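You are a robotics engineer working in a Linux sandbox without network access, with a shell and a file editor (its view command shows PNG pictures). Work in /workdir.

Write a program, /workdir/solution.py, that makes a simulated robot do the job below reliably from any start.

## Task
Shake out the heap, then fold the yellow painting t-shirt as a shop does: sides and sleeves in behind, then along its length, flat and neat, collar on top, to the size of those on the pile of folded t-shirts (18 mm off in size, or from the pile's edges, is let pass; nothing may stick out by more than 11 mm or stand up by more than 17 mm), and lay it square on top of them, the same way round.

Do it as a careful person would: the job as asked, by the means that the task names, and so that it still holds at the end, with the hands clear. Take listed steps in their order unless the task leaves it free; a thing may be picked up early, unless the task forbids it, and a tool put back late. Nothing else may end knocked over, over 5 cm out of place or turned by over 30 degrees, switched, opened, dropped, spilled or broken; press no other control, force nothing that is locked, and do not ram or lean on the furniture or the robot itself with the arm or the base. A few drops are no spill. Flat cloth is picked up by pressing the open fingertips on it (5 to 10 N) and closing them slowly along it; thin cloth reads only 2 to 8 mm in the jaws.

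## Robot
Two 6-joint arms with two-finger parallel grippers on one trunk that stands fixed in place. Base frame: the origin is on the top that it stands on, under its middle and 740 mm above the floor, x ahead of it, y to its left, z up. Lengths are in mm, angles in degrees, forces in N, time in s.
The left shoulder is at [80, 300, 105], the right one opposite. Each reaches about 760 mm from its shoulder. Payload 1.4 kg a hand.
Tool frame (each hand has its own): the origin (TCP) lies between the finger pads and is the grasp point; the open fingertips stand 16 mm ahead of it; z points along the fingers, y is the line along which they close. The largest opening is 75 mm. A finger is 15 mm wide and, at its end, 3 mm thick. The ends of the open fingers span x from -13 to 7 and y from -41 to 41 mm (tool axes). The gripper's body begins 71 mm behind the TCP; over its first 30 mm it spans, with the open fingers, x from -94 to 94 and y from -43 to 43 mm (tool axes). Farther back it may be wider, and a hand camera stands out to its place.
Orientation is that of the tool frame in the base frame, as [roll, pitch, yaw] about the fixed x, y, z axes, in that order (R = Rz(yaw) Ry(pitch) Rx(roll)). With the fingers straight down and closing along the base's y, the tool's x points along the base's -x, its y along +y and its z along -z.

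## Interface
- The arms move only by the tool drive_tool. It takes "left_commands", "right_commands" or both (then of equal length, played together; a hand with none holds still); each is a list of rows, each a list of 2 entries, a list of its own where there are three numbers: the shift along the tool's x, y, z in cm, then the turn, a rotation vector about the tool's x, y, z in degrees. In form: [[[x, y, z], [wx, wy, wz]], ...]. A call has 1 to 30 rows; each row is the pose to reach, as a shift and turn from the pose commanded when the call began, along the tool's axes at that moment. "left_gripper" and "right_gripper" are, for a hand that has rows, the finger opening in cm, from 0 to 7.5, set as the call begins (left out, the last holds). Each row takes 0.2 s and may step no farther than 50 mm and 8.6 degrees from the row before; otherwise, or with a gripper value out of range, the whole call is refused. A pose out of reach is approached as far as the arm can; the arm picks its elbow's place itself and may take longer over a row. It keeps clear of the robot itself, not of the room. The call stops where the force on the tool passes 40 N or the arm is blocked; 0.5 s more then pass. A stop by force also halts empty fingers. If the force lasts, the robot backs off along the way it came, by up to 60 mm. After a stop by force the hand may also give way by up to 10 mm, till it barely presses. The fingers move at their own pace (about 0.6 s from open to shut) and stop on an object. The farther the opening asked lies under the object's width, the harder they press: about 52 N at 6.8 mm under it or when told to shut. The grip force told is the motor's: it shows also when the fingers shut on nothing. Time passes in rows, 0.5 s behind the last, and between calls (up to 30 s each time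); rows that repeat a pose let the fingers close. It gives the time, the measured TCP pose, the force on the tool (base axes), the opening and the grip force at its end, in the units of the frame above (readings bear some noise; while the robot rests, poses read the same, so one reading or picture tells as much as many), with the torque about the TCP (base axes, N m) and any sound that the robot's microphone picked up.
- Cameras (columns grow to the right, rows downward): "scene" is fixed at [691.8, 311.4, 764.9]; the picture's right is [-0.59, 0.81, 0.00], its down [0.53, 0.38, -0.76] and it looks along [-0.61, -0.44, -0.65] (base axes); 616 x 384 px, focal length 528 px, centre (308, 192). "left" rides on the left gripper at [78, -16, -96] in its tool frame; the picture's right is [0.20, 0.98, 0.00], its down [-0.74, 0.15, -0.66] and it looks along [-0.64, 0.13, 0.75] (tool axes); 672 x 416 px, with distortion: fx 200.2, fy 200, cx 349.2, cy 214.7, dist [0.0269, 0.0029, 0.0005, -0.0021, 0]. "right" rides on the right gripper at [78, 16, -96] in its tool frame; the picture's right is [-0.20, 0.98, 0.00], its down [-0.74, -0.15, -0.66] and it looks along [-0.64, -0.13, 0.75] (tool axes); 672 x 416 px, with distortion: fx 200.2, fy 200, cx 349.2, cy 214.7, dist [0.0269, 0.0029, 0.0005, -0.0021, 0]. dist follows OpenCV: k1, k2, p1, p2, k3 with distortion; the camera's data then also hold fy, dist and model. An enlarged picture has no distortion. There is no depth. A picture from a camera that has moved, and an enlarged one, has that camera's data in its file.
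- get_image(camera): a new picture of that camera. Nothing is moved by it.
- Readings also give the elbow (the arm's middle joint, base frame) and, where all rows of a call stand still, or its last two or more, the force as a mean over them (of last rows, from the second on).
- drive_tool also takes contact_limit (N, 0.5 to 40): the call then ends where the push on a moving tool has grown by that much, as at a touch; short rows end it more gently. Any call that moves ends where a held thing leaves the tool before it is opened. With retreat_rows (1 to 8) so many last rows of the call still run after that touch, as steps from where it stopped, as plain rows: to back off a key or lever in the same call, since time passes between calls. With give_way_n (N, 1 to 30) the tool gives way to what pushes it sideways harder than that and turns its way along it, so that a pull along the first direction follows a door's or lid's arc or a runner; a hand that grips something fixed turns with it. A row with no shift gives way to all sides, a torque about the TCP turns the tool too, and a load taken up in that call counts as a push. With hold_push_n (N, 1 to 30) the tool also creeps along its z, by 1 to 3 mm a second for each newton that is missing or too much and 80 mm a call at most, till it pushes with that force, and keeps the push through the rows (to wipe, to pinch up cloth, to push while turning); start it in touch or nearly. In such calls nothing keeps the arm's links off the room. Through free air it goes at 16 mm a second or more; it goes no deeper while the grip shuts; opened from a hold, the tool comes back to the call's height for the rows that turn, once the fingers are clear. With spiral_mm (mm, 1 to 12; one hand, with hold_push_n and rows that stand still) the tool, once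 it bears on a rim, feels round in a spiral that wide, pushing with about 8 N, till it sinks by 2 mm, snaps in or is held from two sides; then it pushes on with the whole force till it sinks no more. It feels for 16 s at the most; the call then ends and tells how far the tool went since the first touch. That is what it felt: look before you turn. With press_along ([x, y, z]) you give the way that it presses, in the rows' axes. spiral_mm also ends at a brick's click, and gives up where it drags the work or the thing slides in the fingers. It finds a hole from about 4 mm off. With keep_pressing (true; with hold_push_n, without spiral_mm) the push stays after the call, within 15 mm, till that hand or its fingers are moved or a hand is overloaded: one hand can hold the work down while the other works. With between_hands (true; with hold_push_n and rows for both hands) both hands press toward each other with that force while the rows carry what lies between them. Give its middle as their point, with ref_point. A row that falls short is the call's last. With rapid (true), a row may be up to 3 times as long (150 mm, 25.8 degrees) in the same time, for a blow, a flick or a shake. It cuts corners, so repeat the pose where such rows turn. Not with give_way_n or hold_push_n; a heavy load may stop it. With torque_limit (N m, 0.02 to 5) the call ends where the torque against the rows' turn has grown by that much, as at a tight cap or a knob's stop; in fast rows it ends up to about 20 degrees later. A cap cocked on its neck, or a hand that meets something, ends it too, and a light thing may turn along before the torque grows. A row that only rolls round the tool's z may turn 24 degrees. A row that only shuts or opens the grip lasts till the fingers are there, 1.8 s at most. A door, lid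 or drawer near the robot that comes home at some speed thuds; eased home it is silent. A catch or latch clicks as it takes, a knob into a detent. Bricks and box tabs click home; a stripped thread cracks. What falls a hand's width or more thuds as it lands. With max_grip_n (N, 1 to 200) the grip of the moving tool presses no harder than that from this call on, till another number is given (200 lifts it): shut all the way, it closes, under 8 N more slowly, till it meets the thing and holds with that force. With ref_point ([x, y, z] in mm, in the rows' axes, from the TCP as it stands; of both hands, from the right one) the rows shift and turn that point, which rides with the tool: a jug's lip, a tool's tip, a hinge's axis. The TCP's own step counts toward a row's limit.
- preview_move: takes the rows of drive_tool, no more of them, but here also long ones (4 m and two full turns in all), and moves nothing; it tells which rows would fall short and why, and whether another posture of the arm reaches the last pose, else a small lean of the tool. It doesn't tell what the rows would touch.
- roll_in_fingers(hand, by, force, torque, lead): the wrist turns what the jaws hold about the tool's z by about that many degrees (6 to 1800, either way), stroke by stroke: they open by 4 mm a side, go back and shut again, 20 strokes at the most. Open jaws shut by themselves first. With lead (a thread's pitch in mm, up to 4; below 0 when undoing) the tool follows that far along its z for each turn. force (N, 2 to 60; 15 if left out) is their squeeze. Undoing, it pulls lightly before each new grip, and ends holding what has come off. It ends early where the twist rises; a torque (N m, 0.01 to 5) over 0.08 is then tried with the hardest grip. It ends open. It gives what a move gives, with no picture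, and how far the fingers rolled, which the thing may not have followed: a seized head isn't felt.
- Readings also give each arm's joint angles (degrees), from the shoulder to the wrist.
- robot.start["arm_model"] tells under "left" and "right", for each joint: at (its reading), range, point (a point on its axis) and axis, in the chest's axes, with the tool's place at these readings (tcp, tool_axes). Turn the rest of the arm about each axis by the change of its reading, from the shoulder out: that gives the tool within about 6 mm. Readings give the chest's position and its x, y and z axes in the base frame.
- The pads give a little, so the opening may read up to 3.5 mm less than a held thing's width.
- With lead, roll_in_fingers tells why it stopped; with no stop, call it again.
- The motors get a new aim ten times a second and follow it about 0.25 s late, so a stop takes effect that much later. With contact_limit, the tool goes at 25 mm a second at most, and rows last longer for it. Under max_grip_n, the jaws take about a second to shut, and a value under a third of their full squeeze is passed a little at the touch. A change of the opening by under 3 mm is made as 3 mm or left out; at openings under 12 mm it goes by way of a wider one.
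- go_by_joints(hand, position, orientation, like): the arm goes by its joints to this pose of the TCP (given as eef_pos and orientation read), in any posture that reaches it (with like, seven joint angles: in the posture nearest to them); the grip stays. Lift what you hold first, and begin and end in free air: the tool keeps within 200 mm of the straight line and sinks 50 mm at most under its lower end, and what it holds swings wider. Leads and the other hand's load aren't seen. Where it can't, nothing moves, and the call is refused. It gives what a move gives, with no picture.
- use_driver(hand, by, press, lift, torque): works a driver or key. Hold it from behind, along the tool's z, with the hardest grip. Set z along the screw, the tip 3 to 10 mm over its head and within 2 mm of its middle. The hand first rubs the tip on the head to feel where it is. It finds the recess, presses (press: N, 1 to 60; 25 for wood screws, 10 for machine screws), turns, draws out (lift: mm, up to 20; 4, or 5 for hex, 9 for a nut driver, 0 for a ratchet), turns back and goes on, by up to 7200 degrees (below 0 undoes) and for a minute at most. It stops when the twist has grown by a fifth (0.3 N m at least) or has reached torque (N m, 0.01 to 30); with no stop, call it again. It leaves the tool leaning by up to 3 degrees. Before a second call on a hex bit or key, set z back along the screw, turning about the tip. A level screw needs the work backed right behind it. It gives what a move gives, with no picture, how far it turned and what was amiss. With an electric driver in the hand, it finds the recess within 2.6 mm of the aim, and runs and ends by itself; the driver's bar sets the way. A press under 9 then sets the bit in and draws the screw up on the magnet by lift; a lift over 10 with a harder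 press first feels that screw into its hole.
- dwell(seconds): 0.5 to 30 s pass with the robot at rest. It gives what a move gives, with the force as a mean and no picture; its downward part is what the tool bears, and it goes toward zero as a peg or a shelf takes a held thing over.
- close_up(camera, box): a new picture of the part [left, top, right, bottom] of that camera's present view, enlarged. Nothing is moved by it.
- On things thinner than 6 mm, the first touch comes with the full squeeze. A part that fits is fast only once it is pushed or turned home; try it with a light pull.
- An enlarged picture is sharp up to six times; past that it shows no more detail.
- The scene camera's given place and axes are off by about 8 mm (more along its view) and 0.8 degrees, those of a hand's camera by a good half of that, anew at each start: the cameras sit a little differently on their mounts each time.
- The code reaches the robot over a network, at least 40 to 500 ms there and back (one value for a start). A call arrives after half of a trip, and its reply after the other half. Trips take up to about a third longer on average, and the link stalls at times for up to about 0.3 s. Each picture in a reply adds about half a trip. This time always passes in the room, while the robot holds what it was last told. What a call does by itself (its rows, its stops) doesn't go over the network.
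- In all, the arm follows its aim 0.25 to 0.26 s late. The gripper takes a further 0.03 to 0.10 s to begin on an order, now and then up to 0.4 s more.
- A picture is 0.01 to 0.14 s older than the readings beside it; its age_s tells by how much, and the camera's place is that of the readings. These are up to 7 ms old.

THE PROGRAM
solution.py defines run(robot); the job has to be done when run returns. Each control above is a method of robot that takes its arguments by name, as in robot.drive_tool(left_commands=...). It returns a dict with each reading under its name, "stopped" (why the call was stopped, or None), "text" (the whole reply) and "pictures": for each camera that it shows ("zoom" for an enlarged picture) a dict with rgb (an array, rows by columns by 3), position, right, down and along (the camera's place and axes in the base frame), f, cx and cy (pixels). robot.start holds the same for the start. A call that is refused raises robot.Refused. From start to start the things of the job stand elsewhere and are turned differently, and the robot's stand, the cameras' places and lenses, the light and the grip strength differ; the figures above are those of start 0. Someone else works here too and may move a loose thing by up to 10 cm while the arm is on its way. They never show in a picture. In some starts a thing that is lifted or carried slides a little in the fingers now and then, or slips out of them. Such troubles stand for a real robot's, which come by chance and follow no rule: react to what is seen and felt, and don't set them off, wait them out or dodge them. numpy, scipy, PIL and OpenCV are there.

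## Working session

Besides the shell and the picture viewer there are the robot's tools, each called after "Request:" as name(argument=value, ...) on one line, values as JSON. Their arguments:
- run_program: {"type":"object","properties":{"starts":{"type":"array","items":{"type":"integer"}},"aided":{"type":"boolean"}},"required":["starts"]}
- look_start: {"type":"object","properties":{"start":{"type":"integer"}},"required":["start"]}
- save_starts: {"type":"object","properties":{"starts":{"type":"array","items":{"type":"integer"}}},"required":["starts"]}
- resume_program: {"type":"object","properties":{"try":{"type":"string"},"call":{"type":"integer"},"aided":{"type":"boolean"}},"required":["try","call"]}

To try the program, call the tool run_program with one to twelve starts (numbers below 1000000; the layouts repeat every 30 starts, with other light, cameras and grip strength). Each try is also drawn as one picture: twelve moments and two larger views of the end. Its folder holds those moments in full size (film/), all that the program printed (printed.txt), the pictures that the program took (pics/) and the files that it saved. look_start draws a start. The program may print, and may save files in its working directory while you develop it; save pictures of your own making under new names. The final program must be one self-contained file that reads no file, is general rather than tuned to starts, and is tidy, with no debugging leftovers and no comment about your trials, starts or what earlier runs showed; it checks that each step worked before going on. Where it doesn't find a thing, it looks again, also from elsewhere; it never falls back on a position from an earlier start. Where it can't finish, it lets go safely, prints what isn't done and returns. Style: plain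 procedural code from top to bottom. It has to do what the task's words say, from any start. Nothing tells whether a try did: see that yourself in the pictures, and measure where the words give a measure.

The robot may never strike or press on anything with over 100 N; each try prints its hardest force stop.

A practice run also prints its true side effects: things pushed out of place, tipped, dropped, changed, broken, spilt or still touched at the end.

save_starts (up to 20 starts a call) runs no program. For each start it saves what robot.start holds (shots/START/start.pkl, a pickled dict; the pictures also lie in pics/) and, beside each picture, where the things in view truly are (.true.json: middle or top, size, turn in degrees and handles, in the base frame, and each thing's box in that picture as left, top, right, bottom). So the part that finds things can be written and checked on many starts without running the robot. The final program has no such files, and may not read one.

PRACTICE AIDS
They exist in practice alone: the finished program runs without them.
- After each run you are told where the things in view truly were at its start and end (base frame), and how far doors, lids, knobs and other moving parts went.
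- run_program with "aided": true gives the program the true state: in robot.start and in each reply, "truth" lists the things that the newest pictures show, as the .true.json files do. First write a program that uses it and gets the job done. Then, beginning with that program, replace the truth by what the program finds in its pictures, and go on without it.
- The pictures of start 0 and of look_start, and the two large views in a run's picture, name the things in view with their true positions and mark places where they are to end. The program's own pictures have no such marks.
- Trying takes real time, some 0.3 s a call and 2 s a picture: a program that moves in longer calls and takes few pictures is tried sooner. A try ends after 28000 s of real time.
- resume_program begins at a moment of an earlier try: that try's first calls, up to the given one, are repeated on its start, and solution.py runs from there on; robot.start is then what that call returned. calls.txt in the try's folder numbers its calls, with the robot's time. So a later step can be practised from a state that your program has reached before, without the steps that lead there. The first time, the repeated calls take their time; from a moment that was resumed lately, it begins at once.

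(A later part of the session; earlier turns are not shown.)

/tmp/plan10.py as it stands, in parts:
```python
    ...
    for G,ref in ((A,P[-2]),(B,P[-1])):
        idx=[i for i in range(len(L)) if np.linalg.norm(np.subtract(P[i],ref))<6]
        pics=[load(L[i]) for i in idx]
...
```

Request:
run_program(starts=[301,302,304,305,308,311,314,317,320,323,326,329], aided=true)

```text
start 301: the program ran to its end; ended at 430 s after 203 calls; force stops 1, the hardest at 40 N; side effects: none; picture: runs/041_start301/film.png
truly, at the start (base frame, mm): yellow painting t-shirt middle [225.0, 79.0, 35.0], its own corners (two of the hem, then the upper outer ends) [[220.0, -2.0, 2.0], [202.0, 74.0, 1.0], [323.0, 96.0, 1.0], [152.0, 18.0, 3.0]], the middle of its top edge [278.0, 170.0, 2.0], 17% lying open; folded red t-shirt middle [322.0, 417.0, 31.0], turned 98.0 degrees; folded blue t-shirt middle [310.0, 406.0, 10.0], turned 95.0 degrees
truly, at the end (base frame, mm): yellow painting t-shirt middle [329.0, 424.0, 54.0], its own corners (two of the hem, then the upper outer ends) [[321.0, 359.0, 56.0], [293.0, 477.0, 54.0], [289.0, 491.0, 59.0], [312.0, 365.0, 57.0]], the middle of its top edge [213.0, 403.0, 43.0], 29% lying open
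On the pile: 6 mm off its edges, 5 mm off in size, sticking out by 8 mm, standing up by 6 mm.
Done: the t-shirt lies folded on the pile.

start 302: the program ran to its end; ended at 391 s after 236 calls; force stops 0; side effects: none; picture: runs/041_start302/film.png
truly, at the start (base frame, mm): yellow painting t-shirt middle [245.0, 61.0, 35.0], its own corners (two of the hem, then the upper outer ends) [[250.0, 142.0, 2.0], [268.0, 66.0, 1.0], [147.0, 44.0, 1.0], [318.0, 122.0, 3.0]], the middle of its top edge [192.0, -30.0, 2.0], 17% lying open; folded red t-shirt middle [346.0, 387.0, 31.0], turned 86.0 degrees; folded blue t-shirt middle [337.0, 388.0, 10.0], turned 83.0 degrees
truly, at the end (base frame, mm): yellow painting t-shirt middle [343.0, 391.0, 53.0], its own corners (two of the hem, then the upper outer ends) [[241.0, 376.0, 47.0], [277.0, 450.0, 57.0], [336.0, 412.0, 54.0], [313.0, 375.0, 56.0]], the middle of its top edge [225.0, 400.0, 37.0], 30% lying open
On the pile: 12 mm off its edges, 15 mm off in size, sticking out by 5 mm, standing up by 8 mm.
Done: the t-shirt lies folded on the pile.

start 304: the program ran to its end; ended at 395 s after 196 calls; force stops 0; side effects: none; picture: runs/041_start304/film.png
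truly, at the start (base frame, mm): yellow painting t-shirt middle [225.0, 79.0, 35.0], its own corners (two of the hem, then the upper outer ends) [[220.0, -2.0, 2.0], [202.0, 74.0, 1.0], [323.0, 96.0, 1.0], [152.0, 18.0, 3.0]], the middle of its top edge [278.0, 170.0, 2.0], 17% lying open; folded red t-shirt middle [377.0, 358.0, 31.0], turned 81.0 degrees; folded blue t-shirt middle [368.0, 362.0, 10.0], turned 79.0 degrees
truly, at the end (base frame, mm): yellow painting t-shirt middle [387.0, -18.0, 4.0], its own corners (two of the hem, then the upper outer ends) [[152.0, -201.0, 2.0], [168.0, 127.0, 5.0], [513.0, 214.0, 13.0], [525.0, -208.0, 10.0]], the middle of its top edge [580.0, -8.0, -30.0], 87% lying open; folded red t-shirt middle [377.0, 358.0, 31.0], turned 81.0 degrees
practice run cut short
Not done: the t-shirt was not found or would not lie flat, so it is not folded and not on the pile.

start 305: the program ran to its end; ended at 483 s after 268 calls; force stops 0; side effects: none; picture: runs/041_start305/film.png
truly, at the start (base frame, mm): yellow painting t-shirt middle [225.0, 79.0, 35.0], its own corners (two of the hem, then the upper outer ends) [[220.0, -2.0, 2.0], [202.0, 74.0, 1.0], [323.0, 96.0, 1.0], [152.0, 18.0, 3.0]], the middle of its top edge [278.0, 170.0, 2.0], 17% lying open; folded red t-shirt middle [380.0, 424.0, 31.0], turned 89.0 degrees; folded blue t-shirt middle [371.0, 422.0, 10.0], turned 86.0 degrees
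truly, at the end (base frame, mm): yellow painting t-shirt middle [392.0, 423.0, 52.0], its own corners (two of the hem, then the upper outer ends) [[316.0, 403.0, 51.0], [337.0, 449.0, 50.0], [377.0, 489.0, 54.0], [339.0, 341.0, 48.0]], the middle of its top edge [280.0, 452.0, 43.0], 30% lying open
On the pile: 13 mm off its edges, 12 mm off in size, sticking out by 5 mm, standing up by 7 mm.
Done: the t-shirt lies folded on the pile.

start 308: the program ran to its end; ended at 472 s after 259 calls; force stops 0; side effects: none; picture: runs/041_start308/film.png
truly, at the start (base frame, mm): yellow painting t-shirt middle [225.0, 79.0, 35.0], its own corners (two of the hem, then the upper outer ends) [[220.0, -2.0, 2.0], [202.0, 74.0, 1.0], [323.0, 96.0, 1.0], [152.0, 18.0, 3.0]], the middle of its top edge [278.0, 170.0, 2.0], 17% lying open; folded red t-shirt middle [331.0, 463.0, 31.0], turned 91.0 degrees; folded blue t-shirt middle [322.0, 458.0, 10.0], turned 89.0 degrees
truly, at the end (base frame, mm): yellow painting t-shirt middle [340.0, 466.0, 53.0], its own corners (two of the hem, then the upper outer ends) [[281.0, 460.0, 54.0], [303.0, 548.0, 58.0], [305.0, 502.0, 56.0], [327.0, 425.0, 55.0]], the middle of its top edge [216.0, 443.0, 43.0], 30% lying open
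On the pile: 8 mm off its edges, 12 mm off in size, sticking out by 6 mm, standing up by 8 mm.
Done: the t-shirt lies folded on the pile.

start 311: the program ran to its end; ended at 468 s after 272 calls; force stops 0; side effects: none; picture: runs/041_start311/film.png
truly, at the start (base frame, mm): yellow painting t-shirt middle [225.0, 79.0, 35.0], its own corners (two of the hem, then the upper outer ends) [[220.0, -2.0, 2.0], [202.0, 74.0, 1.0], [323.0, 96.0, 1.0], [152.0, 18.0, 3.0]], the middle of its top edge [278.0, 170.0, 2.0], 17% lying open; folded red t-shirt middle [336.0, 338.0, 31.0], turned 88.0 degrees; folded blue t-shirt middle [327.0, 337.0, 10.0], turned 86.0 degrees
truly, at the end (base frame, mm): yellow painting t-shirt middle [351.0, 343.0, 52.0], its own corners (two of the hem, then the upper outer ends) [[288.0, 343.0, 51.0], [298.0, 401.0, 52.0], [303.0, 378.0, 47.0], [268.0, 292.0, 47.0]], the middle of its top edge [228.0, 339.0, 44.0], 32% lying open; folded red t-shirt middle [336.0, 338.0, 31.0], turned 88.0 degrees
On the pile: 14 mm off its edges, 17 mm off in size, sticking out by 6 mm, standing up by 9 mm.
Not done: the t-shirt lies on the pile, but not as neat and square as asked.

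start 314: the program ran to its end; ended at 466 s after 251 calls; force stops 0; side effects: none; picture: runs/041_start314/film.png
truly, at the start (base frame, mm): yellow painting t-shirt middle [245.0, 61.0, 35.0], its own corners (two of the hem, then the upper outer ends) [[250.0, 142.0, 2.0], [268.0, 66.0, 1.0], [147.0, 44.0, 1.0], [318.0, 122.0, 3.0]], the middle of its top edge [192.0, -30.0, 2.0], 17% lying open; folded red t-shirt middle [336.0, 415.0, 31.0], turned 93.0 degrees; folded blue t-shirt middle [325.0, 409.0, 10.0], turned 91.0 degrees
truly, at the end (base frame, mm): yellow painting t-shirt middle [339.0, 419.0, 53.0], its own corners (two of the hem, then the upper outer ends) [[283.0, 380.0, 50.0], [285.0, 428.0, 57.0], [311.0, 482.0, 57.0], [276.0, 392.0, 49.0]], the middle of its top edge [215.0, 420.0, 44.0], 29% lying open
On the pile: 9 mm off its edges, 9 mm off in size, sticking out by 11 mm, standing up by 7 mm.
Not done: the t-shirt lies on the pile, but not as neat and square as asked.

start 317: the program ran to its end; ended at 446 s after 259 calls; force stops 0; side effects: none; picture: runs/041_start317/film.png
truly, at the start (base frame, mm): yellow painting t-shirt middle [225.0, 79.0, 35.0], its own corners (two of the hem, then the upper outer ends) [[220.0, -2.0, 2.0], [202.0, 74.0, 1.0], [323.0, 96.0, 1.0], [152.0, 18.0, 3.0]], the middle of its top edge [278.0, 170.0, 2.0], 17% lying open; folded red t-shirt middle [357.0, 429.0, 31.0], turned 94.0 degrees; folded blue t-shirt middle [345.0, 421.0, 10.0], turned 92.0 degrees
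truly, at the end (base frame, mm): yellow painting t-shirt middle [363.0, 425.0, 53.0], its own corners (two of the hem, then the upper outer ends) [[294.0, 386.0, 49.0], [352.0, 498.0, 57.0], [313.0, 488.0, 57.0], [336.0, 353.0, 55.0]], the middle of its top edge [236.0, 400.0, 44.0], 29% lying open
On the pile: 9 mm off its edges, 12 mm off in size, sticking out by 9 mm, standing up by 7 mm.
Done: the t-shirt lies folded on the pile.

start 320: the program ran to its end; ended at 419 s after 263 calls; force stops 2, the hardest at 40 N; side effects: none; picture: runs/041_start320/film.png
truly, at the start (base frame, mm): yellow painting t-shirt middle [245.0, 61.0, 35.0], its own corners (two of the hem, then the upper outer ends) [[250.0, 142.0, 2.0], [268.0, 66.0, 1.0], [147.0, 44.0, 1.0], [318.0, 122.0, 3.0]], the middle of its top edge [192.0, -30.0, 2.0], 17% lying open; folded red t-shirt middle [378.0, 331.0, 31.0], turned 86.0 degrees; folded blue t-shirt middle [368.0, 331.0, 10.0], turned 84.0 degrees
truly, at the end (base frame, mm): yellow painting t-shirt middle [393.0, 332.0, 53.0], its own corners (two of the hem, then the upper outer ends) [[334.0, 306.0, 43.0], [330.0, 337.0, 46.0], [360.0, 338.0, 54.0], [330.0, 265.0, 44.0]], the middle of its top edge [256.0, 339.0, 42.0], 32% lying open; folded red t-shirt middle [377.0, 331.0, 31.0], turned 86.0 degrees
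On the pile: 15 mm off its edges, 20 mm off in size, sticking out by 12 mm, standing up by 10 mm.
Not done: the t-shirt lies on the pile, but not as neat and square as asked.

start 323: the program ran to its end; ended at 470 s after 252 calls; force stops 0; side effects: none; picture: runs/041_start323/film.png
truly, at the start (base frame, mm): yellow painting t-shirt middle [225.0, 79.0, 35.0], its own corners (two of the hem, then the upper outer ends) [[220.0, -2.0, 2.0], [202.0, 74.0, 1.0], [323.0, 96.0, 1.0], [152.0, 18.0, 3.0]], the middle of its top edge [278.0, 170.0, 2.0], 17% lying open; folded red t-shirt middle [359.0, 364.0, 31.0], turned 111.0 degrees; folded blue t-shirt middle [350.0, 353.0, 10.0], turned 108.0 degrees
truly, at the end (base frame, mm): yellow painting t-shirt middle [362.0, 368.0, 53.0], its own corners (two of the hem, then the upper outer ends) [[283.0, 308.0, 57.0], [291.0, 369.0, 51.0], [343.0, 370.0, 51.0], [372.0, 285.0, 52.0]], the middle of its top edge [248.0, 321.0, 42.0], 31% lying open; folded red t-shirt middle [359.0, 364.0, 31.0], turned 111.0 degrees
On the pile: 11 mm off its edges, 11 mm off in size, sticking out by 5 mm, standing up by 12 mm.
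Done: the t-shirt lies folded on the pile.

start 326: the program ran to its end; ended at 473 s after 278 calls; force stops 0; side effects: none; picture: runs/041_start326/film.png
truly, at the start (base frame, mm): yellow painting t-shirt middle [245.0, 61.0, 35.0], its own corners (two of the hem, then the upper outer ends) [[250.0, 142.0, 2.0], [268.0, 66.0, 1.0], [147.0, 44.0, 1.0], [318.0, 122.0, 3.0]], the middle of its top edge [192.0, -30.0, 2.0], 17% lying open; folded red t-shirt middle [390.0, 431.0, 31.0], turned 99.0 degrees; folded blue t-shirt middle [378.0, 419.0, 10.0], turned 96.0 degrees
truly, at the end (base frame, mm): yellow painting t-shirt middle [396.0, 440.0, 55.0], its own corners (two of the hem, then the upper outer ends) [[347.0, 409.0, 50.0], [350.0, 461.0, 53.0], [372.0, 514.0, 60.0], [360.0, 436.0, 59.0]], the middle of its top edge [294.0, 403.0, 43.0], 27% lying open
On the pile: 11 mm off its edges, 20 mm off in size, sticking out by 12 mm, standing up by 28 mm.
Not done: the t-shirt lies on the pile, but not as neat and square as asked.

start 329: the program ran to its end; ended at 413 s after 247 calls; force stops 0; side effects: none; picture: runs/041_start329/film.png
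truly, at the start (base frame, mm): yellow painting t-shirt middle [245.0, 61.0, 35.0], its own corners (two of the hem, then the upper outer ends) [[250.0, 142.0, 2.0], [268.0, 66.0, 1.0], [147.0, 44.0, 1.0], [318.0, 122.0, 3.0]], the middle of its top edge [192.0, -30.0, 2.0], 17% lying open; folded red t-shirt middle [334.0, 375.0, 31.0], turned 106.0 degrees; folded blue t-shirt middle [325.0, 362.0, 10.0], turned 104.0 degrees
truly, at the end (base frame, mm): yellow painting t-shirt middle [443.0, -5.0, 9.0], its own corners (two of the hem, then the upper outer ends) [[328.0, -113.0, 2.0], [330.0, 151.0, 5.0], [496.0, 193.0, 1.0], [530.0, -204.0, 1.0]], the middle of its top edge [369.0, -25.0, 18.0], 50% lying open
practice run cut short
Not done: the t-shirt was not found or would not lie flat, so it is not folded and not on the pile.
```

```bash
cd /workdir; cp /tmp/solution_final.py solution.py; grep -c "truth\|practice" solution.py
for s in 301 302 305 308 317 323; do python3 /tmp/plan10.py 041 $s 2>&1 | head -1; done
python3 - <<'EOF'
import cv2,numpy as np
k=lambda s:cv2.resize(cv2.imread(f'/tmp/big_{s}.png'),(500,500),interpolation=cv2.INTER_AREA)
cv2.imwrite('/workdir/view/c2.png',np.vstack([np.hstack([k(301),k(302),k(305)]),np.hstack([k(308),k(317),k(323)])]))
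EOF
```

```text
0
301 red [203. 231.] yellow [217. 242.] centre off [ 2. -3.] turn -0.1 extents past red L,R,far,near [ 1.  1. -4.  5.] out [7. 4.]
302 red [207. 236.] yellow [235. 238.] centre off [-2. -8.] turn 2.5 extents past red L,R,far,near [  8.   8. -14.   5.] out [4. 6.]
305 red [199. 236.] yellow [227. 244.] centre off [-0.  2.] turn -1.1 extents past red L,R,far,near [ 0.  7.  1. -5.] out [4. 3.]
Traceback (most recent call last):
317 red [207. 235.] yellow [216. 250.] centre off [-4. -2.] turn -0.9 extents past red L,R,far,near [-6.  8.  2.  6.] out [8. 6.]
323 red [203. 230.] yellow [230. 237.] centre off [-4. -3.] turn 0.9 extents past red L,R,far,near [ 2.  8. -7.  4.] out [4. 4.][ WARN:0@0.044] global loadsave.cpp:275 findDecoder imread_('/tmp/big_308.png'): can't open/read file: check file path/integrity
Traceback (most recent call last):
  File "<stdin>", line 3, in <module>
  File "<stdin>", line 2, in <lambda>
cv2.error: OpenCV(4.12.0) /io/opencv/modules/imgproc/src/resize.cpp:4208: error: (-215:Assertion failed) !ssize.empty() in function 'resize'
```

View /workdir/view/c2.png

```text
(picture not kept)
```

```bash
cd /workdir; python3 /tmp/plan10.py 041 308 2>&1 | tail -4; sed -i 's/np.subtract(P\[i\],ref))<6/np.subtract(P[i],ref))<12/; s/>25000\]/>12000]/' /tmp/plan10.py; python3 /tmp/plan10.py 041 308 2>&1 | head -3
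python3 - <<'EOF'
import cv2,numpy as np
k=lambda s:cv2.resize(cv2.imread(f'/tmp/big_{s}.png'),(500,500),interpolation=cv2.INTER_AREA)
cv2.imwrite('/workdir/view/c3.png',np.vstack([np.hstack([k(301),k(302),k(305)]),np.hstack([k(308),k(317),k(323)])]))
EOF
ls -la view/c3.png
```

```text
  File "/tmp/plan10.py", line 30, in <module>
    G+=fix([red[-1],pics[-1]])
            ~~~^^^^
IndexError: list index out of range
308 red [196. 225.] yellow [208. 245.] centre off [ 2. -2.] turn 0.7 extents past red L,R,far,near [ 2. -1.  1.  9.] out [6. 4.]
-90 yellow L,R [94, 90] red [98, 92]
-70 yellow L,R [98, 94] red [105, 107]
-rw-r--r-- 1 agent agent 1626104 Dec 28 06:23 view/c3.png
```

View /workdir/view/c3.png

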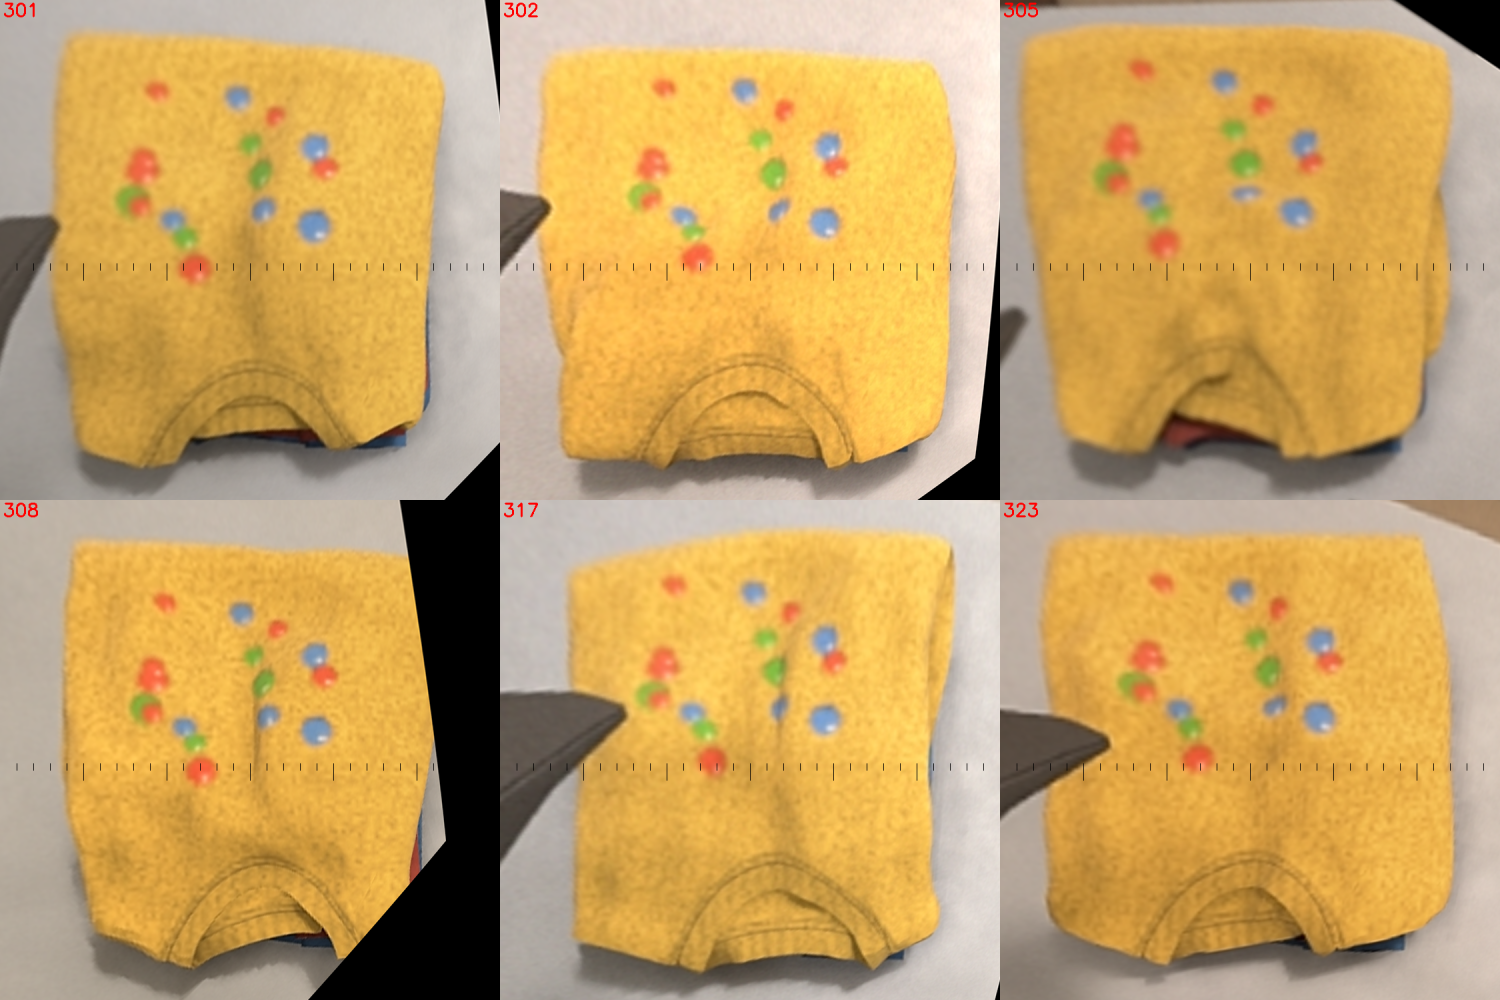

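```bash
cd /workdir; diff /tmp/solution_final.py solution.py && echo same; diff runs/041_start301/solution.py solution.py; grep -n "open(\|imwrite\|pickle\|#dev\|truth\|log(\"" solution.py; python3 - <<'EOF'
import ast,builtins
src=open('/workdir/solution.py').read();t=ast.parse(src)
defs={n.name for n in t.body if isinstance(n,ast.FunctionDef)}
used={n.id for n in ast.walk(t) if isinstance(n,ast.Name) and isinstance(n.ctx,ast.Load)}
bound={n.id for n in ast.walk(t) if isinstance(n,ast.Name) and isinstance(n.ctx,ast.Store)}|{n.name for n in ast.walk(t) if isinstance(n,ast.FunctionDef)}|{a.arg for a in ast.walk(t) if isinstance(a,ast.arg)}|{(a.asname or a.name) for a in ast.walk(t) if isinstance(a,ast.alias)}|{h.name for h in ast.walk(t) if isinstance(h,ast.ExceptHandler)}
print('unused',defs-used,'undefined',used-bound-set(dir(builtins)))
EOF
```

```text
same
1142,1144d1141
<         if "truth" in S["robot"].start and S["last"]["clock"] > 390:
<             print("practice run cut short")
<             return None
1726c1723
<             if time_used() > 0.87 or "truth" in S["robot"].start:
---
>             if time_used() > 0.87:
unused set() undefined set()
```

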